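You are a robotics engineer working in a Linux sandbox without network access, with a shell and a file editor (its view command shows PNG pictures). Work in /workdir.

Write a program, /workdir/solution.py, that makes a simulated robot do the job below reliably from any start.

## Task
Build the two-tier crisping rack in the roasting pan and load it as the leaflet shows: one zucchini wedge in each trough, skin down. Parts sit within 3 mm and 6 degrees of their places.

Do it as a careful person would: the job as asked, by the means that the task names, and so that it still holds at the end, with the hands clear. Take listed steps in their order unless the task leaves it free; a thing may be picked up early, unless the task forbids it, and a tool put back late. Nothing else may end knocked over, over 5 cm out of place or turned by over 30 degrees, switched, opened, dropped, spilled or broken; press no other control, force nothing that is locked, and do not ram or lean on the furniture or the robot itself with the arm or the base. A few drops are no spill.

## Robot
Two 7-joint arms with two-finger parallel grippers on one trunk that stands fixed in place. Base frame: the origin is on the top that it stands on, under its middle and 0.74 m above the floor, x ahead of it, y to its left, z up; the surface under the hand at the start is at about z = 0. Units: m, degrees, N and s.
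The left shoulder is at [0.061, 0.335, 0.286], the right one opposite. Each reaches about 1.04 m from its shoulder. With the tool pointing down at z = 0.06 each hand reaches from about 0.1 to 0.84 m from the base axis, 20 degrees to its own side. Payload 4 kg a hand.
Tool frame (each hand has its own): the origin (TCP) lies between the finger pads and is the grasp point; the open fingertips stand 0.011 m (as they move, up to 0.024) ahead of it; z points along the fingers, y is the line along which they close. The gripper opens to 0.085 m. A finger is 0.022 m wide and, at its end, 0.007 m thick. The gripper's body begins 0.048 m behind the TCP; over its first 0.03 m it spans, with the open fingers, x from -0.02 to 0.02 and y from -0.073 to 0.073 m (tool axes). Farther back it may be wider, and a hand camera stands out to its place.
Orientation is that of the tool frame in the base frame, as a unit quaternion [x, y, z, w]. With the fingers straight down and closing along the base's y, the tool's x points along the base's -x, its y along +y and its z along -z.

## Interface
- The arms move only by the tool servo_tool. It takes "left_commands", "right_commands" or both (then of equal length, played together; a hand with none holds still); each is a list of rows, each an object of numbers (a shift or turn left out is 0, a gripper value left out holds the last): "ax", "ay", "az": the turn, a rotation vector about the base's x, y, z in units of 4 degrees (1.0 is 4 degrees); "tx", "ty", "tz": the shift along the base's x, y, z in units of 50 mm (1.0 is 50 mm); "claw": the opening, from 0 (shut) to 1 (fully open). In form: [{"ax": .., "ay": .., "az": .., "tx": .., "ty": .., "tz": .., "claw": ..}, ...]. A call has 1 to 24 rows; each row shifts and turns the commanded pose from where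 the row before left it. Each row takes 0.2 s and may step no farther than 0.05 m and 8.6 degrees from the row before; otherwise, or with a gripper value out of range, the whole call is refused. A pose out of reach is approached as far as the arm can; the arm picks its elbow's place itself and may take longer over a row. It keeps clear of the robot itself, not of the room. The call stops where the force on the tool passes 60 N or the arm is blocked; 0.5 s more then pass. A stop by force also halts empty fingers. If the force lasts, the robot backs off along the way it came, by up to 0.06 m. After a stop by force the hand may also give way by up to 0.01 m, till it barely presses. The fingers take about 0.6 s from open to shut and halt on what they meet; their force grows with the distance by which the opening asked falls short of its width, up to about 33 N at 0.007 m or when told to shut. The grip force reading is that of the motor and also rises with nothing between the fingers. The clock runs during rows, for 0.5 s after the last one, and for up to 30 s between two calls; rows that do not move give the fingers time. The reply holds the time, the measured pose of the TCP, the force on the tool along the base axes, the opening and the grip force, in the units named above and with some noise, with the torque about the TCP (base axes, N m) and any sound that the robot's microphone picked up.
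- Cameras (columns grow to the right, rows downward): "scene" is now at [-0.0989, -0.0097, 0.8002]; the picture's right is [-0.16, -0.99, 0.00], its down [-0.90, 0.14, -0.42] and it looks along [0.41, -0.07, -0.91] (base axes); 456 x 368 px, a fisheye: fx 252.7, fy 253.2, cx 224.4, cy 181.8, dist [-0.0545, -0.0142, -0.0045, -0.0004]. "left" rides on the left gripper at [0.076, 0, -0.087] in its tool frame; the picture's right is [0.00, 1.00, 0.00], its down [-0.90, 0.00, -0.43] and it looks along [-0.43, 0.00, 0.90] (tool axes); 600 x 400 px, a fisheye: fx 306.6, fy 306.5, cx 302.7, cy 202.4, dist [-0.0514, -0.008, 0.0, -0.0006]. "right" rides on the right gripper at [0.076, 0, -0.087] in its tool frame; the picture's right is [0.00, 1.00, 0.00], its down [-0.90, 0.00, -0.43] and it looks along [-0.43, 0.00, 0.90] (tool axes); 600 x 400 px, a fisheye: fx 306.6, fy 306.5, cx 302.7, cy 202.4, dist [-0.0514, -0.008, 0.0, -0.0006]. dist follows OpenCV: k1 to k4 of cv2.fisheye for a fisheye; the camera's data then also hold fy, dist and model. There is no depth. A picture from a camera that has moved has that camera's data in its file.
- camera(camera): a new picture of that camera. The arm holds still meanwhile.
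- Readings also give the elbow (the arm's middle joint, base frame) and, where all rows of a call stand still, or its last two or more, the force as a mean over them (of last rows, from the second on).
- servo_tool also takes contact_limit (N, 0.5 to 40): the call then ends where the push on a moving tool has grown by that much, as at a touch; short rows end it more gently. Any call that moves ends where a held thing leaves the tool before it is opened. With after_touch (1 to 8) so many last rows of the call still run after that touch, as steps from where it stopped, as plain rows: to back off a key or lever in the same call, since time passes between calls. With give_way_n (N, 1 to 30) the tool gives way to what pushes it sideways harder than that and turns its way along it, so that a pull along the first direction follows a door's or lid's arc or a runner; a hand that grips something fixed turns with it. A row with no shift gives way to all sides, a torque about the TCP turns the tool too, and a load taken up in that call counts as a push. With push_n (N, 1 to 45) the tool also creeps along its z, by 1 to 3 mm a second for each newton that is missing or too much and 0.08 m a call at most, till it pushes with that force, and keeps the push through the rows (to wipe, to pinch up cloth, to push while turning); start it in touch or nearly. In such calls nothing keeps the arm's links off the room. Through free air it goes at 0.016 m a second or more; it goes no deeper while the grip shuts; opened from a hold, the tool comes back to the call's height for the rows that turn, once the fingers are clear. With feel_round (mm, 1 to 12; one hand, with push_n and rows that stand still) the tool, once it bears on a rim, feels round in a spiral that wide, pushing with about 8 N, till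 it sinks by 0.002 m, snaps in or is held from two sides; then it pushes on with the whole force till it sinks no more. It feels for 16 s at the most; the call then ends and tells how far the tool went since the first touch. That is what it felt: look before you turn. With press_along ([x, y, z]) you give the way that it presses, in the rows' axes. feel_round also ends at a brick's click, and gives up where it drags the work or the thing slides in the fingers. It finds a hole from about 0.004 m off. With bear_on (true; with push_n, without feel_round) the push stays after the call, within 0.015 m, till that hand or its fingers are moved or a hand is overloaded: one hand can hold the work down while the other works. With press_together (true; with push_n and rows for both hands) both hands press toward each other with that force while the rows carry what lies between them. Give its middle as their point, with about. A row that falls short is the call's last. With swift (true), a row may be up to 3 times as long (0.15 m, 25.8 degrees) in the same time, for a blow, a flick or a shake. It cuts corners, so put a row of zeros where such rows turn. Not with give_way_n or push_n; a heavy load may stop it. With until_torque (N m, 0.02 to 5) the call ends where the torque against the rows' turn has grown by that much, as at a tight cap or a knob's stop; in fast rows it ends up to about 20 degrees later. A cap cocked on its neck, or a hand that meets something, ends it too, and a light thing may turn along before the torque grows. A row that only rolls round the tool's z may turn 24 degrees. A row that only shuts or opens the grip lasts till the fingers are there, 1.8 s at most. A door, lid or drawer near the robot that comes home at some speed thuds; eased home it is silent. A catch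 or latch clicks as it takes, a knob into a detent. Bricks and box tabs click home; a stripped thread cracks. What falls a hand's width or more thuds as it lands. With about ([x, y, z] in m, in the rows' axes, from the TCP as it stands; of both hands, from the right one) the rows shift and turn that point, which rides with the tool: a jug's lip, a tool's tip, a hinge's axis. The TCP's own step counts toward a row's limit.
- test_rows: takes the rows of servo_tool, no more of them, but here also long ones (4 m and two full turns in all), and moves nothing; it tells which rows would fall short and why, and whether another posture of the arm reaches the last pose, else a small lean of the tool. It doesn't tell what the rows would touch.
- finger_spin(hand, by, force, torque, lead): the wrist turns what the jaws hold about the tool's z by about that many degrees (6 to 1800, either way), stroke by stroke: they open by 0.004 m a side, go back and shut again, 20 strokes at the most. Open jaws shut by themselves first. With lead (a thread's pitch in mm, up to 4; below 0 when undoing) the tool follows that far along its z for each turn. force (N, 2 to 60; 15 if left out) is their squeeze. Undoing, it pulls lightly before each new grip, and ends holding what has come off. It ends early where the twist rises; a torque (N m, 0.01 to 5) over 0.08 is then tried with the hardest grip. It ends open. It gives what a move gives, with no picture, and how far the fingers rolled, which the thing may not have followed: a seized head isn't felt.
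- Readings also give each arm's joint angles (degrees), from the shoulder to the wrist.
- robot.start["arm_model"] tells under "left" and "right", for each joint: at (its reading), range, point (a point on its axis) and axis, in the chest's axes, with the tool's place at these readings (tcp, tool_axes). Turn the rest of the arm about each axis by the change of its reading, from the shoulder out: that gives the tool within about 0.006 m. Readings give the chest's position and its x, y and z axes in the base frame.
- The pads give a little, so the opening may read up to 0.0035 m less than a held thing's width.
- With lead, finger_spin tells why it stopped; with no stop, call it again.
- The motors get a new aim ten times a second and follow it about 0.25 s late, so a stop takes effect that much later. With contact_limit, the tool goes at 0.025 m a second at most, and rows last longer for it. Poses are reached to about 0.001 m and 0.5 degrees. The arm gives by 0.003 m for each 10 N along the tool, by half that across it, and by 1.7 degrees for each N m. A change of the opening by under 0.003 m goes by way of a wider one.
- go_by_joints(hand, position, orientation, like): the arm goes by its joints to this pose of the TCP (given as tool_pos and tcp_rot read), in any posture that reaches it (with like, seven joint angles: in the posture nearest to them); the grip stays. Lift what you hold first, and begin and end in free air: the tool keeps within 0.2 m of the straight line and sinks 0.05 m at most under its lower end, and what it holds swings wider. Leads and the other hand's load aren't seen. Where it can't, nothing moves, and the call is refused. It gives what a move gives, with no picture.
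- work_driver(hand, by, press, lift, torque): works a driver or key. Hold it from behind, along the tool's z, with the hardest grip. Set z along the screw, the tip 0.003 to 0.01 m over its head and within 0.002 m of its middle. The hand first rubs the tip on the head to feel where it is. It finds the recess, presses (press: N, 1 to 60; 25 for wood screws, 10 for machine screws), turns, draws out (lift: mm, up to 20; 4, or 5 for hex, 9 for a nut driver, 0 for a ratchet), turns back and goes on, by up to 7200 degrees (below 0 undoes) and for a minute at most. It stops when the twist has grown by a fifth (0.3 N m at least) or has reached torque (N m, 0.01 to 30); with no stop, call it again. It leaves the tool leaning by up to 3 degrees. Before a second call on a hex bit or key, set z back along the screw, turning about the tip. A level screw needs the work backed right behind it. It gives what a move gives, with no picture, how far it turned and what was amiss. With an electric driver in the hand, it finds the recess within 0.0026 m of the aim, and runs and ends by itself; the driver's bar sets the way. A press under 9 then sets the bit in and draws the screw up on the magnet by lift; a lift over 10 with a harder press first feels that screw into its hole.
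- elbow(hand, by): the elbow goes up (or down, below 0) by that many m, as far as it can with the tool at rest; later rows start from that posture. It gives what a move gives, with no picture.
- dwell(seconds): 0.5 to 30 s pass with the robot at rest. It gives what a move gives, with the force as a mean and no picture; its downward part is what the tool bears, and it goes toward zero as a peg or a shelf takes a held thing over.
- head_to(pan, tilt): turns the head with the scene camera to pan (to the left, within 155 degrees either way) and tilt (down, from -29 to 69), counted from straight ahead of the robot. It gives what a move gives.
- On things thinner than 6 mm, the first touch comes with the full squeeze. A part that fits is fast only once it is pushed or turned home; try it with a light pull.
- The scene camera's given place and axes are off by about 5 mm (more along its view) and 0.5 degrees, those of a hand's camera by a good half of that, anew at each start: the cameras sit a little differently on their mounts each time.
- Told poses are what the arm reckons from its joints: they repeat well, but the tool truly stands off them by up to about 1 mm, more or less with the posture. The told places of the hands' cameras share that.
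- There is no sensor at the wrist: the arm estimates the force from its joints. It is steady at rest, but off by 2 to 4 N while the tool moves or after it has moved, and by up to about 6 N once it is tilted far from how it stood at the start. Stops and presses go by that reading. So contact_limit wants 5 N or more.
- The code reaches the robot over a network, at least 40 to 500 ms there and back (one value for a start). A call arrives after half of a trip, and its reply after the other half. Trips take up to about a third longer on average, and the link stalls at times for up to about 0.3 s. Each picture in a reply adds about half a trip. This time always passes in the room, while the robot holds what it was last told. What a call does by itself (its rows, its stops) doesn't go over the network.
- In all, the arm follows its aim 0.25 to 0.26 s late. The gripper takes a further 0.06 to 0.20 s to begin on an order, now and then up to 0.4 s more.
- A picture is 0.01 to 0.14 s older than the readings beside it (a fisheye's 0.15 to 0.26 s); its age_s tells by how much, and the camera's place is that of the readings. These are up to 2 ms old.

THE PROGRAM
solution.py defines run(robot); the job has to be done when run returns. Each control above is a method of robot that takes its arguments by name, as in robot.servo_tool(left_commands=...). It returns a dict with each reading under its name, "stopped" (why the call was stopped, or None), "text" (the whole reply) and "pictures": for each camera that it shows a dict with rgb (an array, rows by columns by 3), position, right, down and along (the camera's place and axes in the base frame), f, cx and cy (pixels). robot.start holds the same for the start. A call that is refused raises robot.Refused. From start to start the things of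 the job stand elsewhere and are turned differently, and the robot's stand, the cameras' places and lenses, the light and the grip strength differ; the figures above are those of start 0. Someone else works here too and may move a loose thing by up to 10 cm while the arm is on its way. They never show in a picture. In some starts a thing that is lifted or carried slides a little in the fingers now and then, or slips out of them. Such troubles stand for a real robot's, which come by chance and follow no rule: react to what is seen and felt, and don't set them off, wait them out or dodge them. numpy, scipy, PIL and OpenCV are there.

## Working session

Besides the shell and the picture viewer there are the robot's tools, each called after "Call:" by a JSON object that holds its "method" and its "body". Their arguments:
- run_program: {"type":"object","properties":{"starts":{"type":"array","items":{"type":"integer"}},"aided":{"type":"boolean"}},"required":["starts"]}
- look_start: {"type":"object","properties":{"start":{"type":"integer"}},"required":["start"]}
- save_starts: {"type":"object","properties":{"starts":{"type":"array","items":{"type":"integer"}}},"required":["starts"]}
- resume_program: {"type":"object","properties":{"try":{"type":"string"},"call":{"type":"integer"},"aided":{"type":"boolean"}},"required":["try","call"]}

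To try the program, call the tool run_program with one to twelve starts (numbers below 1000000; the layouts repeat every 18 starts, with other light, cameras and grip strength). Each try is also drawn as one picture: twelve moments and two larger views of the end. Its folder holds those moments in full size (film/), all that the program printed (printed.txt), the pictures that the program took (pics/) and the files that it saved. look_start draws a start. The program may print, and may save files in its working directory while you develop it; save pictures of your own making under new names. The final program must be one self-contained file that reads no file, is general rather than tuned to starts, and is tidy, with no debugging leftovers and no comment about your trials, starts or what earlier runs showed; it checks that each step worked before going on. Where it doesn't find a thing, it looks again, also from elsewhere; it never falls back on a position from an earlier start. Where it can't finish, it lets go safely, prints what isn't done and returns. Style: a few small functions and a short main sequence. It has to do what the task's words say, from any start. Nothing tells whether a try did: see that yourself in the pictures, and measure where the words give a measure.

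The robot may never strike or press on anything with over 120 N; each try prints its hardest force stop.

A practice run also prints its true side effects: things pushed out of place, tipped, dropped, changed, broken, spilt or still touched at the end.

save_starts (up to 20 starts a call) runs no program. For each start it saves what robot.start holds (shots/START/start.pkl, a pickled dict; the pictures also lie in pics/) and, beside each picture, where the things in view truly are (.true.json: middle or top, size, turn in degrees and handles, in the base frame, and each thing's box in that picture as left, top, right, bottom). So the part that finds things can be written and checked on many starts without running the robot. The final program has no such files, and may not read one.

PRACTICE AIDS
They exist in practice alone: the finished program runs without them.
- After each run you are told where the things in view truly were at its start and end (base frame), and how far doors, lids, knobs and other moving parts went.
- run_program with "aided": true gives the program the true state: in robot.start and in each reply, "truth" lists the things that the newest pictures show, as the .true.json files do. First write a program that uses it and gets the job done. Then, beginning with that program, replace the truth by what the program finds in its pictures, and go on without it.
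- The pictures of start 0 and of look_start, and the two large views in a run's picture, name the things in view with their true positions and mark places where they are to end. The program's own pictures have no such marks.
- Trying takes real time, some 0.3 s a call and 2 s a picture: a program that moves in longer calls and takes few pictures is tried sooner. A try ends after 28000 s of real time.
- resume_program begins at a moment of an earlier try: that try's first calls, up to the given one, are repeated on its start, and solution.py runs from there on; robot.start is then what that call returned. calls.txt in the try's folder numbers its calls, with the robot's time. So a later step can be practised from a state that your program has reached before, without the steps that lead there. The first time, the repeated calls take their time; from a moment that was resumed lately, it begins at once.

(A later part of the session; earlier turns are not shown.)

```bash
cd /workdir && cat src/h_cell.py src/i_job.py
```

```text
# ---------------------------------------------------------------- what is known of the mat

KEY_POINTS = {"tray": np.c_[SOCKETS, np.zeros(4)], "post": np.zeros((1, 3)), "wedge": np.outer(WEDGE_RADIUS / 2, Z)}
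LEAST_SHARE = {"tray": 0.33, "post": 0.2, "wedge": 0.4, "roasting pan": 0.3, "platter": 0.3}


class Seat:
    """The place of one part, given in the frame of the part in another seat; the part comes in rolled by roll."""

    def __init__(self, model, name, base=None, offset=np.eye(4), roll=0):
        self.model, self.name, self.base, self.offset, self.roll = model, name, base, offset, roll
        self.part = None

    @property
    def pose(self):
        return self.base.part.pose @ self.offset if self.base else self.offset

    @property
    def ideal(self):
        """The place in the pan if all parts under it sit exactly."""
        return self.base.ideal @ self.offset if self.base else self.part.pose

    def tool(self, grasp):
        """The tool's pose for setting down a part held with this grasp; fingertips stay just above a trough's flanks."""
        T = self.pose @ pose(rot(X, self.roll)) @ grasp
        if self.model is WEDGE and self.base:
            return shift(z=max(0, self.pose[2, 3] + TROUGH_DEPTH - lowest(moved(T, finger_balls(0.031))))) @ T
        return T

    def above(self, T, height):
        """A pose moved back along the way in."""
        return shift(*rot(self.pose[:3, 0], self.roll) @ Z * height) @ T

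    def error(self, part=None):
        """A part's pose in the frame of its ideal place, which is turned the same way round."""
        return min((S @ inv(self.ideal) @ (part or self.part).pose for S in symmetries(self.model)), key=lambda T: -T.trace())

    def misfit(self, part=None):
        """How far a part is off, as a share of the 3 mm and 6 degrees allowed."""
        off, points = self.error(part), KEY_POINTS[self.model.name]
        x, y, z = abs(apply(off, points) - points).T
        return max(*np.hypot(x, y) / 0.003, *z / 0.006, (tilt_of(off) if self.model is POST else angle_between(np.eye(4), off)) / 6)

    def take(self, part, T):
        part.put(T, self.base and self.base.part)
        self.part = part


def rack_stages(pan):
    """The seats in the order of the leaflet; wedges beside a tray's handle come in leaning away from it."""
    lower = Seat(TRAY, "lower tray", pan, shift(z=PAN_FLOOR))
    upper = Seat(TRAY, "upper tray", lower, shift(z=TRAY_HEIGHT + POST_BODY))
    posts = [Seat(POST, "post", lower, shift(x, y, TRAY_HEIGHT + POST_BODY / 2)) for x, y in SOCKETS]
    below, above = ([Seat(WEDGE, f"wedge on the {tray.name}", tray, shift(0, y, TROUGH_FLOOR), -5 * np.sign(y) * (abs(y) < 0.05))
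                     for y in TROUGHS] for tray in (lower, upper))
    return [[lower], below, posts, [upper], above]


class Cell:
    def __init__(self, robot):
        self.arms = [Arm(robot, hand) for hand in SIDE]
        robot.head_to(pan=0, tilt=68)
        self.right_edge, self.left_edge = find_mat(robot.camera(camera="scene")["pictures"]["scene"])
        root = Seat(PAN, "roasting pan")
        self.pan = root.part = Thing(PAN, np.eye(4))
        self.stages = rack_stages(root)
        self.seats = sum(self.stages, [])
        self.things, self.platter, self.cloth, self.bare = [], None, None, None
        self.failed_picks, self.doubts, self.tours = [], [], 0

    def parking(self, arm):
        return pointing_down((0.27, np.clip(0.6 * SIDE[arm.hand], self.right_edge + 0.17, self.left_edge), 0.33), 0)

    def park(self, but=None):
        for arm in sorted(self.arms, key=lambda arm: -SIDE[arm.hand] * arm.pose[1, 3]):
            if arm is not but and not np.allclose(arm.pose, self.parking(arm), atol=0.02):
                arm.rise()
                arm.go(self.parking(arm))

    def others(self, but):
        return np.vstack([thing.balls() for thing in self.things if thing not in but])

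    def obstacles(self, arm, but):
        other, = [other for other in self.arms if other is not arm]
        parked = body_balls(other.hand, self.parking(other)) + (0, 0, 0, 0.012)
        return np.vstack([MAST, arm_base(other.hand), parked, self.others(but)])

    def loose(self):
        return [thing for thing in self.things if thing.model.name in GRIPS and not thing.base]

    def over_pan(self, part):
        return (abs(apply(inv(self.pan.pose), part.balls()[:, :3])[:, :2]) < (0.068, 0.137)).all(1).any()

    def height(self, balls):
        """How far these balls are above the mat or the platter's floor."""
        on_platter = (abs(apply(inv(self.platter.pose), balls[:, :3])[:, :2]) < (0.124, 0.112)).all(1)
        return (balls[:, 2] - balls[:, 3] - PLATTER_FLOOR * on_platter).min()

    def next_seats(self):
        """The empty seats of the first stage that isn't complete."""
        return next(filter(None, ([seat for seat in stage if not seat.part] for stage in self.stages)), [])

    def top_seats(self):
        """The topmost tray's seat and the filled seats on it."""
        trays = [seat for seat in self.seats if seat.model is TRAY and seat.part][-1:]
        return trays + [seat for seat in self.seats if seat.part and seat.base in trays]

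    def vacate(self, seat):
        for above in self.seats:
            if above.base is seat and above.part:
                self.vacate(above)
        seat.part.put(seat.part.pose, None)
        seat.part = None

    def bare_spots(self, part):
        """Some seats on the bare mat with room for this part, nearest first."""
        roomy = self.bare[self.bare[:, 2] > 0.025, :2]
        others = self.others([part])
        ways = resting([0], 30) if part.model is not POST else [shift(z=0.037)] + resting([POST_RADIUS], 30, 180, pose(rot(Y, 90)))
        spots = (shift(*xy) @ way for xy in sorted(roomy[::13], key=lambda xy: np.hypot(*(xy - part.pose[:2, 3]))) for way in ways)
        return islice((Seat(part.model, "spare spot", None, T) for T in spots for balls in [moved(T, part.model.balls)]
                       if cdist(balls[:, :2], roomy).min(1).max() < 0.008 and clearance(balls, others) > 0.025), 60)

    def update(self, thing, views, freedom=None, last=1):
        """Fits a thing to these views, with its load and what is held masked; tells whether they show it."""
        model, held = thing.model, thing.base in self.arms
        covers = [other for other in self.things if other is not thing and other.base and
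                  (other.base in self.arms or thing in (other.base, other.base.base))]
        views = [(view.without_cloth() if model is WEDGE else view).without(covers) for view in views]
        if model is POST and held:
            T, thing.share = find_slide(views, thing.pose)
        else:
            T, share = refine(views, HELD_WEDGE if model is WEDGE and held else model, thing.pose, freedom or model.freedom,
                              2 if model is PAN else last)
            thing.share = share - (chance(views[-1:], T) if model is POST else 0)
        if thing.share > LEAST_SHARE[model.name]:
            thing.put(T, thing.base)
        return thing.share > LEAST_SHARE[model.name]

    def tour(self):
        """Views of the whole mat from both hand cameras, from other places than the last time."""
        views, ys = [], np.linspace(self.right_edge + 0.2, self.left_edge - 0.2, 8 + self.tours % 3)
        self.tours += 1
        for arm in self.arms:
            self.park(but=arm)
            s = SIDE[arm.hand]
            own = sorted(ys[s * ys > -0.05], key=lambda y: -s * y)
            spots = [(0.26, y, 0.25) for y in own] + [(0.43, y - s * 0.07, 0.25) for y in own[::-1]]
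            views += arm.tour([pointing_down(spot, -90 * s) for spot in spots])
        return views

    def find_pan(self, views, area):
        if not (self.things and self.update(self.pan, nearest(views, self.pan.pose)[::-1])):
            pan, = find(views, PAN, area, resting([0], 3), 1)
            if pan.share < LEAST_SHARE[PAN.name]:
                raise Trouble("the roasting pan was not found")
            self.pan.put(min((pan.pose @ S for S in symmetries(PAN)), key=partial(angle_between, self.pan.pose)), None)

    def identify(self, views):
        """Finds the pan and all loose things anew; seated parts stay with the pan."""
        area = [(0.03, self.right_edge + 0.02), (0.6, self.left_edge - 0.02)]
        self.find_pan(views, area)
        self.platter, = find(views, PLATTER, area, resting([0], 3), 1)
        leaflet, = find(views, LEAFLET, area, resting([0], 3, 90), 1)
        self.things = [self.pan, self.platter, leaflet] + [seat.part for seat in self.seats if seat.part]
        for model in (TRAY, WEDGE, POST):
            missing = sum(seat.model is model and not seat.part for seat in self.seats)
            found = find_parts(views, model, area) if missing else []
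            for part in found:
                part.share = merit(views, part) - 0.1 * sum(apart(part.pose, T) < 0.015 for T in self.doubts)
            for part in sorted(found, key=lambda part: -part.share):
                x, y, _ = apply(inv(leaflet.pose), part.pose[:3, 3])
                printed = x > -0.005 and abs(y) < 0.23
                if missing and not printed and part.share > LEAST_SHARE[model.name] and not part.overlaps(self.things):
                    self.things.append(part)
                    missing -= 1
        self.cloth, self.bare = find_cloth(views, area), patches(views, area, "blue", MAT_BLUE)
        self.things.append(self.cloth)
        for part in self.loose():
            if part.model is WEDGE:
                part.local = max((part.pose @ S for S in symmetries(WEDGE)), key=partial(in_cloth, views))
                part.in_cloth = in_cloth(views, part.pose)

    def survey(self):
        """Looks over the whole mat; a part that lies close to an empty seat counts as seated."""
        self.identify(self.tour())
        for seat, part in product(self.seats, self.loose()):
            if seat.base.part and not seat.part and part.model is seat.model and seat.misfit(part) < 3.5:
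                seat.take(part, part.pose)


# ---------------------------------------------------------------- moving one part

IN_HAND = {"tray": (0.003, 0.0005, 0.003, 1, 3, 0.4), "post": None, "wedge": (0.003, 0.0005, 0.003, 0, 3, 0.4)}
OVERTRAVEL = {"tray": 0.004, "post": 0.016, "wedge": 0}
SEATED = {"tray": (0.002, 0.002, 0.0007, 0.3, 0.3, 1), "post": (0.001, 0.001, 0.001, 2, 2, 0.01),
          "wedge": (0.003, 0.001, 0.0007, 5, 1, 2)}
CARRY_HEIGHT = 0.135
PLACE_HOVER = 0.04


def find_again(cell, part, views):
    if not cell.update(part, views):
        cell.doubts.append(part.pose)
        raise Trouble(f"the {part.model.name} is not where it was")


def approach(cell, arm, part, grip, aim):
    """Comes to hover over a part and measures it on the way; aim() tells where the tool is to go."""
    cell.park(but=arm)
    arm.rise()
    arm.go(overhead(arm.hand, shift(z=grip.hover) @ aim() @ shift(z=-0.08), TRAVEL_HEIGHT))
    arm.grip(FULL_OPENING)
    views = [arm.look()]
    for thing in cell.things:
        reach = {PLATTER.name: 0.2, WEDGE.name: 0.11, POST.name: 0.11}.get(thing.model.name, 0)
        if thing is not part and not thing.base and apart(thing.pose, part.pose) < reach:
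            cell.update(thing, views)
    find_again(cell, part, views)
    arm.grip(grip.opening)
    arm.slide(shift(z=grip.hover) @ aim())
    find_again(cell, part, views + [arm.look()])
    tool = aim()
    arm.slide(shift(z=grip.hover - 0.005) @ tool)
    return tool


def check_held(cell, arm, part, views=()):
    name = part.model.name
    if abs(arm.opening - GRIPS[name].width) > 0.003 or (views and not cell.update(part, views, IN_HAND[name])):
        raise Trouble(f"the {name} slipped in the fingers")


def close_on(cell, arm, part, tool):
    cell.failed_picks.append(tool)
    if arm.lower(tool, 0.002) > 0.003:
        raise Trouble(f"the fingers landed on something beside the {part.model.name}")
    arm.grip(GRIPS[part.model.name].squeeze)
    if arm.opening < 0.003:
        cell.doubts.append(part.pose)
    check_held(cell, arm, part)


def pick_up(cell, move):
    """Takes the part, choosing the grip anew with each closer look; returns the move as it then stands."""
    arm, part = move.arm, move.part

    def aim():
        nonlocal move
        move = plan(cell, [arm], [part], [move.seat], move.turned @ move.grasp)
        if not move.arm:
            raise Trouble(f"there is no room to take the {part.model.name}")
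        return move.turned @ move.grasp

    close_on(cell, arm, part, approach(cell, arm, part, GRIPS[part.model.name], aim))
    part.put(move.turned, arm)
    arm.taken = part, move.turned, arm.pose
    arm.rise(CARRY_HEIGHT + arm.pose[2, 3] - lowest(part.balls()))
    check_held(cell, arm, part)
    cell.failed_picks.pop()
    return move


def carry(arm, part, tool):
    """Brings a held part to high above the tool pose and a little behind it, where the camera sees past it."""
    height = CARRY_HEIGHT + tool[2, 3] - lowest(moved(tool @ part.local, part.model.balls))
    arm.rise(height)
    arm.sweep(overhead(arm.hand, tool @ shift(x=-0.04), height))


def set_down(cell, move):
    """Carries the part to its seat, measuring both on the way, and lets go once it is down."""
    arm, part, seat = move.arm, move.part, move.seat
    guide = seat.base and (cell.pan if seat.model is TRAY else seat.base.part)

    def tool():
        return seat.tool(move.placed @ inv(part.local))

    def measure(views):
        check_held(cell, arm, part, views[-1:])
        if guide and not cell.update(guide, views):
            raise Trouble(f"the {guide.model.name} is not where it was")
        if effort(cell, arm, tool(), GRIPS[part.model.name].release, cell.obstacles(arm, [part]), 0.003) == np.inf:
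            raise Trouble(f"the {part.model.name} has slid too far in the fingers")

    carry(arm, part, tool())
    views = [arm.look()]
    measure(views)
    for _ in range(3):
        arm.slide(seat.above(tool(), PLACE_HOVER))
        measure(views + [arm.look()])
        arm.slide(seat.above(tool(), PLACE_HOVER - 0.005))
        if arm.lower(tool(), OVERTRAVEL[part.model.name]) < 0.003:
            break
        arm.slide(seat.above(arm.pose, 0.02), 0.01)
    else:
        raise Trouble(f"the {part.model.name} would not go into its place")
    arm.grip(GRIPS[part.model.name].release)
    seat.take(part, seat.pose)
    arm.taken = None
    arm.slide(seat.above(arm.pose, 0.07), 0.012)


def check_seated(cell, seat, views):
    if not cell.update(seat.part, views, SEATED[seat.model.name], 2 if seat.model is TRAY else 1):
        cell.vacate(seat)
        raise Trouble(f"the {seat.name} is not in its place")


def transfer(cell, move):
    move = pick_up(cell, move)
    set_down(cell, move)
    if move.seat.base:
        move.arm.grip(FULL_OPENING)
        views = [move.arm.look()]
        if move.seat.model is not TRAY:
            cell.update(move.seat.base.part, views)
        check_seated(cell, move.seat, views)


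def push(cell, shove):
    """Slides a part where it lies: by its handle or end, astride its ridge or from behind."""
    arm, part, grip = shove.arm, shove.part, shove.grip
    tool = approach(cell, arm, part, grip, lambda: squared(cell, part) @ shove.grasp)
    start = squared(cell, part)
    if arm.lower(tool, 0.001) > 0.005:
        raise Trouble(f"the fingers landed on something beside the {part.model.name}")
    if arm.stopped:
        arm.slide(shift(z=0.0015) @ arm.pose)
    arm.grip(grip.squeeze)
    end = shift(z=arm.pose[2, 3] - tool[2, 3]) @ start @ shove.way @ shove.grasp
    raised = at_height(arm.pose, end[2, 3])
    arm.follow(steps(arm.pose, raised, 0.002) + steps(raised, end, 0.002, 2), contact_limit=10)
    arm.home_in(end)
    arm.grip(grip.release)
    part.put(start @ shove.way, part.base)
    arm.slide(shift(z=0.07) @ arm.pose, 0.012)
    arm.grip(FULL_OPENING)
    find_again(cell, part, [arm.look()])


def put_back(cell, arm, part, origin, tool):
    """Returns a held part to where it was taken from, the same way up if the hand has room for that."""
    if effort(cell, arm, origin @ inv(part.local), GRIPS[part.model.name].release, cell.obstacles(arm, [part]), 0.003) < np.inf:
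        tool = origin @ inv(part.local)
    carry(arm, part, tool)
    arm.slide(shift(z=0.06) @ tool)
    arm.lower(tool, 0.003)


def pin_cloth(helper, pin):
    """Presses the cloth down with both fingertips and keeps it so."""
    helper.grip(PIN_OPENING)
    helper.go(overhead(helper.hand, pin @ shift(z=-0.2), TRAVEL_HEIGHT))
    helper.slide(pin @ shift(z=-0.08))
    helper.follow(steps(helper.pose, pin, 0.004), contact_limit=10)
    helper.servo([{}] * 8, push_n=12, bear_on=True)
    helper.check_at(pin, 0.025)


def draw_out(cell, draw):
    """Pulls a stuck wedge out of the cloth and lays it on a bare spot."""
    arm, helper, part, grip = draw.arm, draw.helper, draw.part, GRIPS["wedge"]
    cost, spot, S = best_place(cell, arm, list(cell.bare_spots(part)), draw.grasp, cell.obstacles(arm, [part]))
    if cost == np.inf:
        raise Trouble("there is no room to lay the wedge down")
    close_on(cell, arm, part, approach(cell, arm, part, grip, lambda: footprint(part) @ draw.grasp))
    start = footprint(part)
    pin_cloth(helper, start @ draw.pin)
    part.put(start, arm)
    for x, z in ((-0.012, 0.013), (-0.1, 0.04)):
        arm.slide(start @ shift(x, 0, z) @ draw.grasp, 0.003)
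    arm.taken = part, spot.pose @ S, spot.pose @ S @ draw.grasp
    helper.follow(steps(helper.pose, helper.pose @ shift(z=-0.12), 0.015))
    cell.park(but=arm)
    check_held(cell, arm, part)
    put_back(cell, arm, *arm.taken)
    arm.grip(grip.opening)
    part.put(spot.pose @ S, None)
    arm.taken, part.in_cloth = None, 0.0


def let_go(cell):
    """Empties both hands and lifts them clear."""
    for arm in cell.arms:
        if arm.taken and arm.opening > GRIPS[arm.taken[0].model.name].squeeze + 0.001:
            put_back(cell, arm, *arm.taken)
        arm.grip(min(arm.opening + 0.006, FULL_OPENING))
        arm.taken, cell.things = None, [thing for thing in cell.things if thing.base is not arm]
        arm.rise()


# ---------------------------------------------------------------- the job

MOST_SETBACKS, MOST_MOVES, MOST_CORRECTIONS = 5, 36, 3
GOOD_FIT = {"tray": 0.45, "post": 0.9, "wedge": 0.72}
ACTIONS = {Move: transfer, Shove: push, Draw: draw_out}


def inspect(cell):
    """Measures the pan, the topmost tray and its load from above either end."""
    seats = cell.top_seats()
    ways = [[seats[0].pose @ pointing_down((0, y, 0.16), yaw) for y in (-0.115, 0.115)] for yaw in (0, 180)]
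    _, arm, tools = cheapest((sum(effort(cell, arm, T, FULL_OPENING, cell.obstacles(arm, [])) for T in tools) +
                              apart(arm.pose, tools[0]), arm, tools) for arm in cell.arms for tools in ways)
    cell.park(but=arm)
    arm.rise()
    arm.grip(FULL_OPENING)
    arm.go(overhead(arm.hand, tools[0], TRAVEL_HEIGHT))
    views = []
    for T in tools:
        arm.slide(T)
        views.append(arm.look())
    find_again(cell, cell.pan, views)
    for seat in seats:
        check_seated(cell, seat, sorted(views, key=lambda view: -apart(view.camera, seat.pose)))


def straighten(cell):
    """Corrects the seated parts that are in view till all sit well; one that can't be shoved is to be set anew."""
    corrections = Counter()
    while cell.top_seats():
        inspect(cell)
        poor = [seat for seat in cell.top_seats()
                if seat.misfit() > GOOD_FIT[seat.model.name] and corrections[seat] < MOST_CORRECTIONS]
        if not poor:
            return
        seat = poor[0]
        corrections[seat] += 1
        shove = plan_correction(cell, seat)
        if shove.cost < np.inf:
            push(cell, shove)
        elif seat.misfit() > 1 and not any(above.part for above in cell.seats if above.base is seat):
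            return cell.vacate(seat)


def build(cell):
    cell.survey()
    straighten(cell)
    for _ in range(MOST_MOVES):
        seats = cell.next_seats()
        if not seats:
            return
        step = plan_next(cell, seats)
        ACTIONS[type(step)](cell, step)
        if all(seat.part for seat in seats):
            straighten(cell)
    raise Trouble("the rack is taking too many moves")


def attempt(step, cell):
    try:
        step(cell)
    except Trouble as trouble:
        print(f"Setback: {trouble}.")
        return False
    return True


def report(cell):
    undone = [f"{seat.name} {'out of place' if seat.part else 'missing'}" for seat in cell.seats
              if not seat.part or seat.misfit() > 1]
    print("Not done: " + "; ".join(undone) + "." if undone else "The rack is built and loaded.")


def run(robot):
    cell, setbacks = Cell(robot), Counter()
    while max(setbacks.values(), default=0) < MOST_SETBACKS and not attempt(build, cell):
        attempt(let_go, cell)
        setbacks[sum(seat.part is not None for seat in cell.seats)] += 1
    attempt(Cell.park, cell)
    report(cell)
```

Call:
{"method": "run_program", "body": {"starts": [10,11], "aided": true}}

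```text
start 10: the program ran to its end; ended at 1475 s after 1003 calls; force stops 0; side effects: none; picture: runs/038_start10/film.png
truly, at the start (base frame, m): roasting pan middle [0.302, 0.285, 0.012], turned -90.0 degrees; trough tray middle [0.28, -0.05, 0.036], turned -90.0 degrees; zucchini wedge middle [0.184, 0.706, 0.025], turned -129.0 degrees; zucchini wedge middle [0.155, 0.585, 0.015], turned 159.0 degrees; zucchini wedge middle [0.257, 0.601, 0.028], turned 86.0 degrees; zucchini wedge middle [0.29, 0.514, 0.028], turned 71.0 degrees; trough tray middle [0.418, -0.05, 0.036], turned -90.0 degrees; zucchini wedge middle [0.419, 0.743, 0.015], turned -29.0 degrees; zucchini wedge middle [0.383, 0.599, 0.028], turned -94.0 degrees; zucchini wedge middle [0.446, 0.285, 0.015], turned 69.0 degrees; zucchini wedge middle [0.292, 0.752, 0.024], turned 178.0 degrees; rack post middle [0.095, -0.115, 0.037], turned -35.0 degrees; rack post middle [0.168, 0.132, 0.037], turned -171.0 degrees; rack post middle [0.103, -0.178, 0.037], turned -1.0 degrees; rack post middle [0.138, -0.176, 0.037], turned -155.0 degrees; orange t-shirt middle [0.281, 0.836, 0.032], its own corners (two of the hem, then the upper outer ends) [[0.359, 0.84, 0.001], [0.288, 0.832, 0.001], [0.232, 0.934, 0.001], [0.34, 0.757, 0.001]], the middle of its top edge [0.199, 0.86, 0.005], 20% lying open
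truly, at the end (base frame, m): roasting pan middle [0.302, 0.285, 0.012], turned -90.0 degrees; trough tray middle [0.28, -0.05, 0.036], turned -90.0 degrees; zucchini wedge middle [0.184, 0.706, 0.025], turned -129.0 degrees; zucchini wedge middle [0.155, 0.585, 0.015], turned 159.0 degrees; zucchini wedge middle [0.304, 0.372, 0.026], turned 89.0 degrees; zucchini wedge middle [0.303, 0.32, 0.026], turned 88.0 degrees; trough tray middle [0.302, 0.284, 0.028], turned -91.0 degrees; zucchini wedge middle [0.419, 0.743, 0.015], turned -29.0 degrees; zucchini wedge middle [0.301, 0.196, 0.026], turned -91.0 degrees; zucchini wedge middle [0.301, 0.248, 0.026], turned 89.0 degrees; zucchini wedge middle [0.292, 0.752, 0.024], turned 178.0 degrees; rack post middle [0.349, 0.163, 0.043], turned -35.0 degrees; rack post middle [0.253, 0.165, 0.043], turned -171.0 degrees; rack post middle [0.256, 0.405, 0.043], turned 26.0 degrees; rack post middle [0.352, 0.403, 0.043], turned -87.0 degrees; red napkin middle [0.297, -0.316, 0.017], its own corners [[0.265, -0.262, 0.001], [0.215, -0.333, 0.005], [0.271, -0.398, 0.015], [0.41, -0.234, 0.024]], 25% lying open
Setback: the post is not in its place.
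Setback: the post is not in its place.
Setback: the post is not in its place.
Setback: the post is not in its place.
Setback: the post slipped in the fingers.
Not done: post missing; upper tray missing; wedge on the upper tray missing; wedge on the upper tray missing; wedge on the upper tray missing; wedge on the upper tray missing.

start 11: the program ran to its end; ended at 1504 s after 890 calls; force stops 0; side effects: none; picture: runs/038_start11/film.png
truly, at the start (base frame, m): roasting pan middle [0.321, 0.224, 0.012], turned -83.0 degrees; trough tray middle [0.28, -0.1, 0.036], turned -90.0 degrees; zucchini wedge middle [0.154, 0.561, 0.015], turned -179.0 degrees; zucchini wedge middle [0.25, 0.687, 0.023], turned -40.0 degrees; zucchini wedge middle [0.131, 0.441, 0.015], turned -179.0 degrees; zucchini wedge middle [0.482, 0.565, 0.015], turned -179.0 degrees; trough tray middle [0.418, -0.1, 0.036], turned -90.0 degrees; zucchini wedge middle [0.384, 0.605, 0.028], turned -89.0 degrees; zucchini wedge middle [0.383, 0.549, 0.028], turned -94.0 degrees; zucchini wedge middle [0.378, 0.5, 0.028], turned -87.0 degrees; zucchini wedge middle [0.229, 0.507, 0.028], turned -158.0 degrees; rack post middle [0.096, -0.209, 0.037], turned -124.0 degrees; rack post middle [0.099, 0.181, 0.037], turned 39.0 degrees; rack post middle [0.122, -0.075, 0.037], turned 104.0 degrees; rack post middle [0.139, 0.074, 0.037], turned 155.0 degrees; orange t-shirt middle [0.282, 0.786, 0.032], its own corners (two of the hem, then the upper outer ends) [[0.361, 0.79, 0.001], [0.289, 0.782, 0.001], [0.233, 0.884, 0.001], [0.335, 0.708, 0.001]], the middle of its top edge [0.198, 0.808, 0.005], 20% lying open
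truly, at the end (base frame, m): roasting pan middle [0.321, 0.224, 0.012], turned -83.0 degrees; trough tray middle [0.321, 0.223, 0.09], turned -82.0 degrees; zucchini wedge middle [0.317, 0.259, 0.088], turned -83.0 degrees; zucchini wedge middle [0.325, 0.187, 0.088], turned 98.0 degrees; zucchini wedge middle [0.333, 0.136, 0.088], turned 98.0 degrees; trough tray middle [0.322, 0.223, 0.028], turned -82.0 degrees; zucchini wedge middle [0.326, 0.188, 0.026], turned -82.0 degrees; zucchini wedge middle [0.334, 0.136, 0.026], turned -82.0 degrees; zucchini wedge middle [0.31, 0.31, 0.088], turned 97.0 degrees; rack post middle [0.258, 0.336, 0.043], turned -112.0 degrees; rack post middle [0.385, 0.11, 0.043], turned 134.0 degrees; rack post middle [0.353, 0.348, 0.043], turned -86.0 degrees; rack post middle [0.29, 0.098, 0.043], turned 165.0 degrees; red napkin middle [0.297, -0.368, 0.02], its own corners [[0.263, -0.312, 0.001], [0.216, -0.381, 0.003], [0.271, -0.449, 0.016], [0.409, -0.284, 0.024]], 24% lying open; draining platter middle [0.324, 0.518, 0.008], turned -89.0 degrees; orange t-shirt middle [0.275, 0.766, 0.029], its own corners (two of the hem, then the upper outer ends) [[0.362, 0.784, 0.002], [0.289, 0.782, 0.001], [0.231, 0.882, 0.001], [0.313, 0.686, 0.001]], the middle of its top edge [0.189, 0.784, 0.005], 22% lying open
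Setback: the left hand did not get there: it fell short.
The rack is built and loaded.
```

```bash
cd /workdir && grep -nE "PICK|SHOVE|DRAW|TROUBLE|found|SEATED|insp|STOP|PUTBACK|REFUSED|lower gap" runs/038_start10/notes.txt | cut -c1-170 | tail -95
```

```text
308:661   953 found ro0.86 pl0.55 le0.83 tr0.76 we0.88 we0.83 we0.75 we0.90 po0.47 po0.49 po0.35 tr0.64 we0.90 we0.82 we0.80 weS97_0.63 po0.33 cl0.00
311:670   980  insp lower tray misfit 0.61 [1.4, -1.1, -0.6] [-0.3, 0.1, -0.0]
313:670   980  insp wedge on the lower tray misfit 0.47 [1.4, -0.6, -0.4] [-0.6, -0.1, -0.4]
315:670   980  insp wedge on the lower tray misfit 0.85 [2.0, -1.6, -0.5] [-0.6, 0.4, -1.5]
317:670   980  insp wedge on the lower tray misfit 0.51 [0.1, -1.6, -0.6] [-0.1, -0.5, -0.3]
319:670   980  insp wedge on the lower tray misfit 0.77 [2.3, -0.3, -0.4] [-1.3, 0.2, -0.4]
321:670   980  insp post misfit 0.54 [0.3, -1.6, -1.5] [-1.0, 1.0, -0.1]
323:670   980  insp post misfit 0.73 [1.9, -1.0, -0.2] [0.1, -2.0, -0.1]
325:670   980  insp post misfit 0.73 [0.7, -1.4, -0.1] [4.3, 0.9, 0.5]
327:670   980  insp post misfit 1.83 [5.0, -2.3, -0.9] [1.0, -5.7, -0.2]
328:670   980 SHOVE tray right seated open 0.022 [0.306, 0.284, 0.003] [-1.4, 1.1, 0.0] 0
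332:683  1002   lower gap -1.2  xy [-0.9, -0.5] [1.9, -0.1, 1.2]
338:703  1031  insp lower tray misfit 0.72 [0.5, -1.8, -0.7] [-0.4, 0.1, -0.2]
340:703  1031  insp wedge on the lower tray misfit 0.35 [0.4, -1.4, -0.6] [-1.6, 0.0, -0.6]
342:703  1031  insp wedge on the lower tray misfit 0.77 [1.2, -1.9, -0.8] [0.1, 0.4, -1.4]
344:703  1031  insp wedge on the lower tray misfit 0.75 [-0.5, -2.5, -0.7] [-1.3, -0.4, -0.7]
346:703  1031  insp wedge on the lower tray misfit 0.56 [1.6, -0.5, -0.9] [-0.3, 0.2, -0.3]
348:703  1031  insp post misfit 0.80 [-1.0, -2.2, -1.5] [-1.2, 1.3, -0.2]
350:703  1031  insp post misfit 0.52 [1.3, -0.8, -0.4] [0.6, -2.4, -0.2]
352:703  1031  insp post misfit 0.62 [-0.2, -1.8, -0.5] [2.8, 0.0, 0.3]
354:703  1031  insp post misfit 1.69 [4.0, -3.1, -1.0] [0.1, -5.0, -0.3]
355:703  1031 SHOVE tray right seated open 0.022 [0.305, 0.284, 0.003] [-0.5, 1.8, 0.0] 0
359:716  1052   lower gap -1.0  xy [-0.7, -0.2] [0.7, 0.5, 0.5]
365:736  1080  insp lower tray misfit 0.25 [0.4, -0.2, -0.4] [-0.5, 0.2, -0.1]
367:736  1080  insp wedge on the lower tray misfit 0.28 [0.3, 0.3, -0.2] [-1.6, -0.0, -0.4]
369:736  1080  insp wedge on the lower tray misfit 0.43 [1.1, -0.3, -0.4] [0.3, 0.5, -1.1]
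371:736  1080  insp wedge on the lower tray misfit 0.37 [-0.2, -0.8, -0.4] [-2.1, -0.6, -0.4]
373:736  1080  insp wedge on the lower tray misfit 0.55 [1.2, 0.9, -0.6] [-0.7, 0.2, -0.2]
375:736  1080  insp post misfit 0.36 [-0.8, -0.8, -1.4] [-1.5, 1.4, -0.1]
377:736  1080  insp post misfit 0.37 [1.1, 0.1, -0.2] [0.4, -2.0, -0.1]
379:736  1080  insp post misfit 0.37 [0.1, -0.0, -0.7] [2.2, -0.0, 0.4]
381:736  1080  insp post misfit 1.34 [3.6, -1.7, -0.5] [-0.2, -5.7, -0.3]
382:736  1080 PICK post left cost 0.6 [0.356, 0.403, 0.043] yaw 60 lean 15 off -4 -> post [0.048, 0.12]
387:748  1098   lower gap -1.9  xy [0.3, -0.5] [-0.8, -1.2, 1.7]
393:759  1112   lower gap 0.5 touch xy [0.1, -0.2] [-0.1, 0.3, 1.8]
397:764  1117 SEATED post misfit 0.20 [-0.2, -0.4, -0.7] [1.2, 0.3, -0.0]
400:773  1129  insp lower tray misfit 0.59 [-0.7, -0.5, -0.2] [-0.3, -0.1, 0.4]
402:773  1129  insp wedge on the lower tray misfit 0.35 [-0.8, 0.2, -0.1] [-1.6, -0.3, -0.2]
404:773  1129  insp wedge on the lower tray misfit 0.22 [-0.2, -0.7, -0.2] [-0.1, 0.3, -0.6]
406:773  1129  insp wedge on the lower tray misfit 0.29 [-0.5, -0.8, -0.4] [-0.7, -0.7, 0.1]
408:773  1129  insp wedge on the lower tray misfit 0.29 [-0.5, 0.7, -0.2] [-0.1, -0.0, 0.2]
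410:773  1129  insp post misfit 0.51 [-1.0, -1.2, -1.8] [-1.1, 0.8, 0.4]
412:773  1129  insp post misfit 0.40 [-1.1, -0.4, 0.0] [0.4, -2.0, 0.4]
414:773  1129  insp post misfit 0.29 [-0.2, -0.1, -1.1] [1.7, 0.0, 0.9]
416:773  1129  insp post misfit 0.78 [0.3, -0.4, -0.2] [1.0, -4.6, 0.3]
417:773  1129 SHOVE tray right seated open 0.022 [0.304, 0.285, 0.004] [0.7, 0.5, 0.0] 0
421:786  1150   lower gap -1.2  xy [0.4, -0.1] [1.2, 1.1, 0.5]
427:806  1178  insp lower tray misfit 0.48 [0.8, 0.4, -0.5] [-0.4, 0.1, -0.3]
429:806  1178  insp wedge on the lower tray misfit 0.28 [0.7, -0.0, -0.6] [-1.5, -0.2, -0.8]
431:806  1178  insp wedge on the lower tray misfit 0.63 [1.7, -0.3, -0.5] [0.7, 0.4, -1.5]
433:806  1178  insp wedge on the lower tray misfit 0.25 [-0.1, -0.9, -0.8] [-0.9, -0.5, -0.8]
435:806  1178  insp wedge on the lower tray misfit 0.82 [2.3, 1.0, -0.4] [0.8, 0.1, -0.5]
437:806  1178  insp post misfit 0.37 [-1.0, -0.4, -1.9] [-0.9, 0.7, -0.3]
439:806  1178  insp post misfit 0.65 [1.9, 0.3, -0.4] [0.6, -2.1, -0.3]
441:806  1178 TROUBLE the post is not in its place
443:860  1246 found ro1.00 pl0.54 le0.70 tr0.75 we0.92 we0.78 we0.85 we0.87 po0.43 po0.53 po0.30 tr0.65 we0.89 we0.84 we0.76 weS93_0.66 po0.30 cl0.00
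446:869  1276  insp lower tray misfit 0.56 [0.9, 0.2, -0.6] [-0.3, 0.1, -0.3]
448:869  1276  insp wedge on the lower tray misfit 0.22 [0.7, 0.0, -0.7] [-1.0, -0.2, -0.7]
450:869  1276  insp wedge on the lower tray misfit 0.61 [1.7, -0.3, -0.5] [-0.1, 0.5, -1.6]
452:869  1276  insp wedge on the lower tray misfit 0.34 [0.6, -0.9, -1.0] [-0.2, -0.5, -0.9]
454:869  1276  insp wedge on the lower tray misfit 0.90 [2.5, 1.2, -0.5] [1.6, 0.2, -0.6]
456:869  1276  insp post misfit 0.42 [-1.2, -0.3, -2.3] [-0.6, 0.5, -0.4]
458:869  1276  insp post misfit 0.71 [2.0, 0.6, -0.3] [0.7, -2.0, -0.3]
460:869  1276  insp post misfit 0.93 [0.8, -2.7, -0.3] [-2.2, -1.7, 0.5]
462:869  1276 TROUBLE the post is not in its place
464:935  1355 found ro0.82 pl0.53 le0.72 tr0.77 we0.87 we0.83 we0.86 we0.87 po0.34 po0.48 po0.23 tr0.67 we0.86 we0.78 we0.72 weS95_0.62 po0.29 cl0.00
467:944  1385  insp lower tray misfit 0.46 [0.7, -0.2, -0.4] [-0.3, 0.1, -0.3]
469:944  1385  insp wedge on the lower tray misfit 0.22 [0.4, 0.1, -0.5] [-1.2, -0.1, -0.7]
471:944  1385  insp wedge on the lower tray misfit 0.52 [1.4, -0.4, -0.4] [0.2, 0.5, -1.5]
473:944  1385  insp wedge on the lower tray misfit 0.31 [-0.2, -1.0, -1.0] [-0.3, -0.5, -0.7]
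475:944  1385  insp wedge on the lower tray misfit 0.82 [2.3, 1.0, -0.2] [1.2, 0.3, -0.4]
477:944  1385  insp post misfit 0.41 [-1.2, -0.4, -2.4] [-0.8, 0.5, -0.3]
479:944  1385  insp post misfit 0.60 [1.8, 0.2, 0.0] [0.8, -2.3, -0.3]
481:944  1385  insp post misfit 0.86 [0.3, -2.6, -0.9] [-1.7, -1.0, 0.6]
482:944  1385 SHOVE tray right seated open 0.022 [0.305, 0.285, 0.004] [-0.7, 0.1, 0.0] 0
486:957  1406   lower gap -0.9  xy [-0.2, 1.0] [1.3, 0.1, 1.0]
492:976  1434  insp lower tray misfit 0.24 [0.1, -0.5, -0.5] [-0.2, 0.3, -0.1]
494:976  1434  insp wedge on the lower tray misfit 0.20 [0.0, -0.2, -0.5] [-1.1, 0.2, -0.3]
496:976  1434  insp wedge on the lower tray misfit 0.38 [0.5, -0.9, -0.6] [0.0, 0.6, -1.5]
498:976  1434  insp wedge on the lower tray misfit 0.45 [-0.3, -1.1, -1.1] [0.9, -0.5, -0.5]
500:976  1434  insp wedge on the lower tray misfit 0.36 [1.0, 0.5, -0.2] [1.2, 0.2, -0.4]
502:976  1434  insp post misfit 0.55 [-1.4, -0.9, -2.4] [-0.7, 0.3, -0.1]
504:976  1434  insp post misfit 0.39 [0.7, -0.1, 0.1] [0.9, -2.2, -0.1]
506:976  1434  insp post misfit 0.93 [-0.2, -2.8, -1.4] [-1.9, -0.6, 0.7]
509:985  1446  insp lower tray misfit 0.21 [0.4, -0.2, -0.6] [-0.2, 0.2, -0.1]
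511:985  1446  insp wedge on the lower tray misfit 0.12 [0.2, -0.1, -0.6] [-0.3, -0.2, -0.6]
513:985  1446  insp wedge on the lower tray misfit 0.56 [1.2, -0.9, -0.4] [0.4, 0.5, -1.4]
515:985  1446  insp wedge on the lower tray misfit 0.52 [-0.6, -0.9, -1.3] [1.6, -0.6, -0.4]
517:985  1446  insp wedge on the lower tray misfit 0.58 [1.7, 0.4, -0.0] [0.8, 0.2, -0.4]
519:985  1446  insp post misfit 0.48 [-1.1, -0.9, -2.8] [-1.0, 0.3, -0.1]
521:985  1446  insp post misfit 0.43 [1.3, -0.3, -0.0] [0.7, -2.4, -0.1]
523:985  1446  insp post misfit 0.90 [0.1, -2.7, -1.7] [-1.7, -0.5, 0.7]
524:985  1446 PICK post right cost 1.5 [0.258, -0.309, 0.048] yaw 30 lean 30 off -7 -> post [0.048, 0.12]
528:998  1466   lower gap -2.0  xy [0.4, -0.5] [0.4, 0.6, 1.6]
530:999  1468 TROUBLE the post slipped in the fingers
```

```bash
cd /workdir && grep -nE "PICK|SHOVE|DRAW|TROUBLE|found|SEATED|insp|STOP|PUTBACK|REFUSED" runs/038_start11/notes.txt | cut -c1-150 | tail -95
```

```text
79:215   356 SEATED wedge on the lower tray misfit 1.57 [-0.1, 4.2, 0.2] [-1.9, -0.7, -0.5]
80:215   356 PICK wedge left cost 3.7 [0.154, 0.558, -0.001] yaw 91 lean 7 off 20 -> wedge on the lower tray [0.0, 0.036]
95:244   403 SEATED wedge on the lower tray misfit 0.43 [0.1, 1.5, -0.1] [0.7, -0.7, -0.1]
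98:253   418  insp lower tray misfit 0.62 [0.9, 1.4, 0.2] [-0.2, -0.6, 0.1]
100:253   418  insp wedge on the lower tray misfit 0.73 [0.5, 1.6, 0.3] [-2.1, -0.6, 0.1]
102:253   418  insp wedge on the lower tray misfit 0.31 [-0.1, 1.0, -0.2] [0.5, -0.5, -0.1]
104:253   418  insp wedge on the lower tray misfit 0.58 [1.9, 0.3, 0.3] [-0.7, -0.8, -0.0]
106:253   418  insp wedge on the lower tray misfit 0.98 [-0.0, 3.1, -0.5] [0.7, -0.5, 0.0]
107:253   418 SHOVE tray right seated open 0.022 [0.323, 0.225, 0.004] [-0.9, -1.4, 0.0] 0
117:286   472  insp lower tray misfit 0.36 [0.3, -0.2, -0.2] [-0.3, -0.3, 0.3]
119:286   472  insp wedge on the lower tray misfit 0.35 [0.2, 0.3, -0.1] [-2.0, -0.5, 0.2]
121:286   472  insp wedge on the lower tray misfit 0.45 [-0.9, -0.9, -0.6] [0.5, -0.2, 0.1]
123:286   472  insp wedge on the lower tray misfit 0.60 [1.9, -0.8, -0.0] [-0.9, -0.7, 0.2]
125:286   472  insp wedge on the lower tray misfit 0.58 [-0.9, 1.5, -0.9] [0.1, -0.3, 0.2]
126:286   472 PICK post right cost 0.2 [0.138, 0.073, 0.033] yaw 90 lean 0 off 0 -> post [-0.048, -0.12]
140:315   520 SEATED post misfit 0.28 [-0.6, 0.5, 0.6] [-0.1, -0.4, 0.2]
141:315   520 PICK post right cost 0.2 [0.099, 0.179, 0.036] yaw 0 lean 0 off 0 -> post [0.048, -0.12]
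155:344   574 SEATED post misfit 0.20 [0.1, 0.6, -0.3] [0.3, -0.4, 0.7]
156:344   574 PICK post left cost 0.4 [0.122, -0.076, 0.035] yaw -90 lean 15 off -4 -> post [0.048, 0.12]
171:374   629 SEATED post misfit 0.96 [-1.0, 2.7, 0.6] [1.3, -0.3, 0.7]
172:374   629 PICK post left cost 1.2 [0.096, -0.21, 0.035] yaw 30 lean 30 off -7 -> post [-0.048, 0.12]
186:403   676 SEATED post misfit 0.88 [1.6, 2.1, -0.4] [0.4, -1.3, 0.0]
189:412   689  insp lower tray misfit 0.67 [1.6, 0.8, 0.3] [0.1, -0.5, -0.1]
191:412   689  insp wedge on the lower tray misfit 0.65 [1.2, 1.3, 0.2] [-1.3, -0.6, -0.2]
193:412   689  insp wedge on the lower tray misfit 0.20 [0.7, -0.0, -0.1] [0.5, -0.3, -0.3]
195:412   689  insp wedge on the lower tray misfit 0.72 [2.4, 0.3, 0.1] [0.4, -0.8, -0.2]
197:412   689  insp wedge on the lower tray misfit 0.69 [0.7, 2.5, -0.0] [2.1, -0.5, -0.0]
199:412   689  insp post misfit 0.69 [1.4, 1.5, -0.5] [0.3, -1.2, -0.2]
201:412   689  insp post misfit 0.84 [2.1, 1.3, -1.2] [0.1, -1.5, -0.1]
203:412   689  insp post misfit 0.63 [1.5, 1.2, 0.7] [0.7, -1.1, -0.1]
205:412   689  insp post misfit 0.69 [1.3, 1.6, 0.4] [0.4, -0.4, -0.2]
206:412   689 SHOVE tray right seated open 0.022 [0.324, 0.225, 0.004] [-1.6, -0.8, 0.0] 0
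216:445   745  insp lower tray misfit 0.53 [1.1, -1.0, -0.1] [-0.1, -0.2, 0.1]
218:445   745  insp wedge on the lower tray misfit 0.19 [0.7, -0.3, -0.1] [-0.9, -0.4, 0.0]
220:445   745  insp wedge on the lower tray misfit 0.62 [-0.1, -2.0, -0.4] [-0.7, -0.0, -0.1]
222:445   745  insp wedge on the lower tray misfit 0.87 [2.2, -1.4, 0.1] [0.6, -0.7, 0.0]
224:445   745  insp wedge on the lower tray misfit 0.17 [0.3, 0.4, -0.4] [-0.1, -0.3, 0.0]
226:445   745  insp post misfit 0.43 [1.2, -0.4, -0.5] [0.4, -1.4, -0.0]
228:445   745  insp post misfit 0.47 [1.3, -0.6, -1.7] [0.0, -2.3, 0.1]
230:445   745  insp post misfit 0.35 [1.0, -0.4, 0.5] [0.3, -0.7, 0.1]
232:445   745  insp post misfit 0.14 [0.2, -0.1, -0.3] [0.6, -0.6, 0.0]
233:445   745 SHOVE tray right seated open 0.022 [0.324, 0.223, 0.004] [-1.1, 1.0, 0.0] 0
243:478   800  insp lower tray misfit 0.37 [0.8, -0.4, -0.5] [-0.1, 0.1, 0.1]
245:478   800  insp wedge on the lower tray misfit 0.13 [0.4, -0.1, -0.5] [-0.7, -0.2, 0.0]
247:478   800  insp wedge on the lower tray misfit 0.43 [-0.1, -1.4, -0.8] [-0.5, 0.1, -0.1]
249:478   800  insp wedge on the lower tray misfit 0.70 [1.8, -1.3, -0.3] [-0.3, -0.6, 0.0]
251:478   800  insp wedge on the lower tray misfit 0.53 [-0.2, 1.4, -1.0] [-0.8, -0.3, 0.1]
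253:478   800  insp post misfit 0.38 [1.1, -0.4, -0.9] [1.0, -2.0, 0.0]
255:478   800  insp post misfit 0.38 [0.7, -0.3, -2.3] [-0.3, -2.2, 0.1]
257:478   800  insp post misfit 0.47 [1.4, -0.4, -0.0] [0.5, -2.5, 0.2]
259:478   800  insp post misfit 0.24 [-0.2, 0.7, -0.9] [1.0, -0.1, 0.1]
260:478   800 PICK tray left cost 0.3 [0.28, -0.102, 0.011] yaw 0 lean 10 off -2 -> upper tray [0.0, 0.0]
273:506   844 SEATED upper tray misfit 0.77 [2.0, -0.6, -0.1] [-0.2, -0.2, 0.1]
276:515   855  insp upper tray misfit 0.61 [1.4, -0.3, -0.2] [-0.3, -0.3, 0.2]
277:515   855 SHOVE tray right seated open 0.022 [0.324, 0.224, 0.066] [-1.4, 0.3, 0.0] 0
287:545   906  insp upper tray misfit 0.33 [0.3, -0.1, -0.4] [-0.4, -0.3, 0.3]
288:545   906 PICK wedge left cost 0.7 [0.485, 0.566, -0.001] yaw 91 lean 0 off 0 -> wedge on the upper tray [0.0, -0.087]
302:572   949 SEATED wedge on the upper tray misfit 0.54 [0.3, 1.3, -0.1] [-1.2, -0.6, -0.0]
303:572   949 PICK wedge left cost 2.1 [0.229, 0.51, 0.011] yaw 112 lean 14 off -9 -> wedge on the upper tray [0.0, 0.087]
317:600   992 SEATED wedge on the upper tray misfit 0.31 [1.0, 0.4, -0.7] [0.2, -0.7, 0.1]
318:600   992 PICK wedge left cost 5.9 [0.131, 0.438, 0.0] yaw 92 lean 21 off 32 -> wedge on the upper tray [0.0, -0.036]
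331:629  1046 SEATED wedge on the upper tray misfit 0.52 [-0.5, -1.2, -0.7] [0.6, -0.7, 0.1]
332:629  1046 SHOVE wedge left loose open 0.036 [0.248, 0.684, 0.006] [-31.4, -29.6, 13.7] 30
339:649  1088 TROUBLE the left hand did not get there: it fell short
341:715  1181 found ro1.00 pl0.59 le0.79 tr0.70 we0.85 we0.82 we0.89 we0.85 po0.43 po0.52 po0.48 po0.39 tr0.61 we0.86 we0.87 we0.88 weS60_0.87 cl0.00
344:724  1203  insp upper tray misfit 0.44 [0.3, -0.7, -0.7] [-0.1, -0.6, 0.3]
346:724  1203  insp wedge on the upper tray misfit 0.54 [-0.2, -1.3, -0.6] [0.9, -0.8, 0.2]
348:724  1203  insp wedge on the upper tray misfit 1.05 [1.6, -2.3, -0.5] [2.0, -0.7, 0.3]
350:724  1203  insp wedge on the upper tray misfit 0.28 [0.8, -0.4, -0.8] [0.6, -0.3, 0.4]
351:724  1203 SHOVE wedge right seated open 0.023 [0.336, 0.136, 0.073] [0.0, 0.0, 0.0] 0
361:756  1253  insp upper tray misfit 0.51 [0.4, -0.8, -0.5] [-0.2, -0.6, 0.3]
363:756  1253  insp wedge on the upper tray misfit 0.53 [-0.2, -1.5, -0.4] [0.3, -0.7, 0.1]
365:756  1253  insp wedge on the upper tray misfit 0.54 [1.8, -0.9, 1.0] [-2.6, -0.8, 0.3]
367:756  1253  insp wedge on the upper tray misfit 0.40 [1.0, -0.4, -0.7] [1.0, -0.1, 0.2]
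368:756  1253 SHOVE tray right seated open 0.022 [0.323, 0.223, 0.066] [-0.4, 0.8, 0.0] 0
378:787  1305  insp upper tray misfit 0.30 [0.1, -0.6, -0.2] [-0.4, -0.3, 0.2]
380:787  1305  insp wedge on the upper tray misfit 0.48 [-0.5, -1.2, 0.1] [0.5, -0.4, -0.0]
382:787  1305  insp wedge on the upper tray misfit 0.51 [1.3, -1.5, 1.6] [-2.2, -0.6, 0.1]
384:787  1305  insp wedge on the upper tray misfit 0.29 [0.7, -0.4, -0.7] [0.3, 0.1, -0.1]
385:787  1305 DRAW right cost 2.5 [0.25, 0.641, 0.016] yaw 80 lean 44 helper 8
391:809  1355 STOP servo_tool stopped in row 4 (left hand): the held thing left the tool; the commanded pose is now the measured one
392:812  1364 PUTBACK
394:818  1380 PICK wedge left cost 3.8 [0.126, 0.568, 0.0] yaw 120 lean 14 off 21 -> wedge on the upper tray [0.0, 0.036]
407:848  1434 SEATED wedge on the upper tray misfit 0.35 [-0.2, -1.1, -2.1] [-1.7, -0.3, -0.1]
410:857  1448  insp upper tray misfit 0.50 [-0.2, -1.4, -1.8] [0.4, -0.5, 0.0]
412:857  1448  insp wedge on the upper tray misfit 0.53 [-0.3, -0.7, -1.6] [3.0, -0.6, 0.1]
414:857  1448  insp wedge on the upper tray misfit 0.51 [1.1, -1.9, -1.4] [-2.8, -0.4, -0.5]
416:857  1448  insp wedge on the upper tray misfit 0.82 [1.4, -1.5, -0.8] [2.7, -0.7, 0.1]
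418:857  1448  insp wedge on the upper tray misfit 0.33 [0.9, -0.7, -1.0] [-0.5, -0.1, 0.2]
419:857  1448 SHOVE tray right seated open 0.022 [0.323, 0.223, 0.064] [0.3, 1.5, 0.0] 0
429:889  1500  insp upper tray misfit 0.44 [-0.1, -1.0, -0.6] [-0.3, -0.4, 0.2]
431:889  1500  insp wedge on the upper tray misfit 0.45 [0.0, -1.1, -0.4] [0.9, -0.7, 0.1]
433:889  1500  insp wedge on the upper tray misfit 0.36 [0.9, -1.3, -0.7] [-2.0, -0.4, -0.6]
435:889  1500  insp wedge on the upper tray misfit 0.60 [1.5, -1.7, 1.0] [-2.0, -0.7, 0.1]
437:889  1500  insp wedge on the upper tray misfit 0.23 [0.6, -0.1, -0.8] [1.1, -0.2, 0.0]
```

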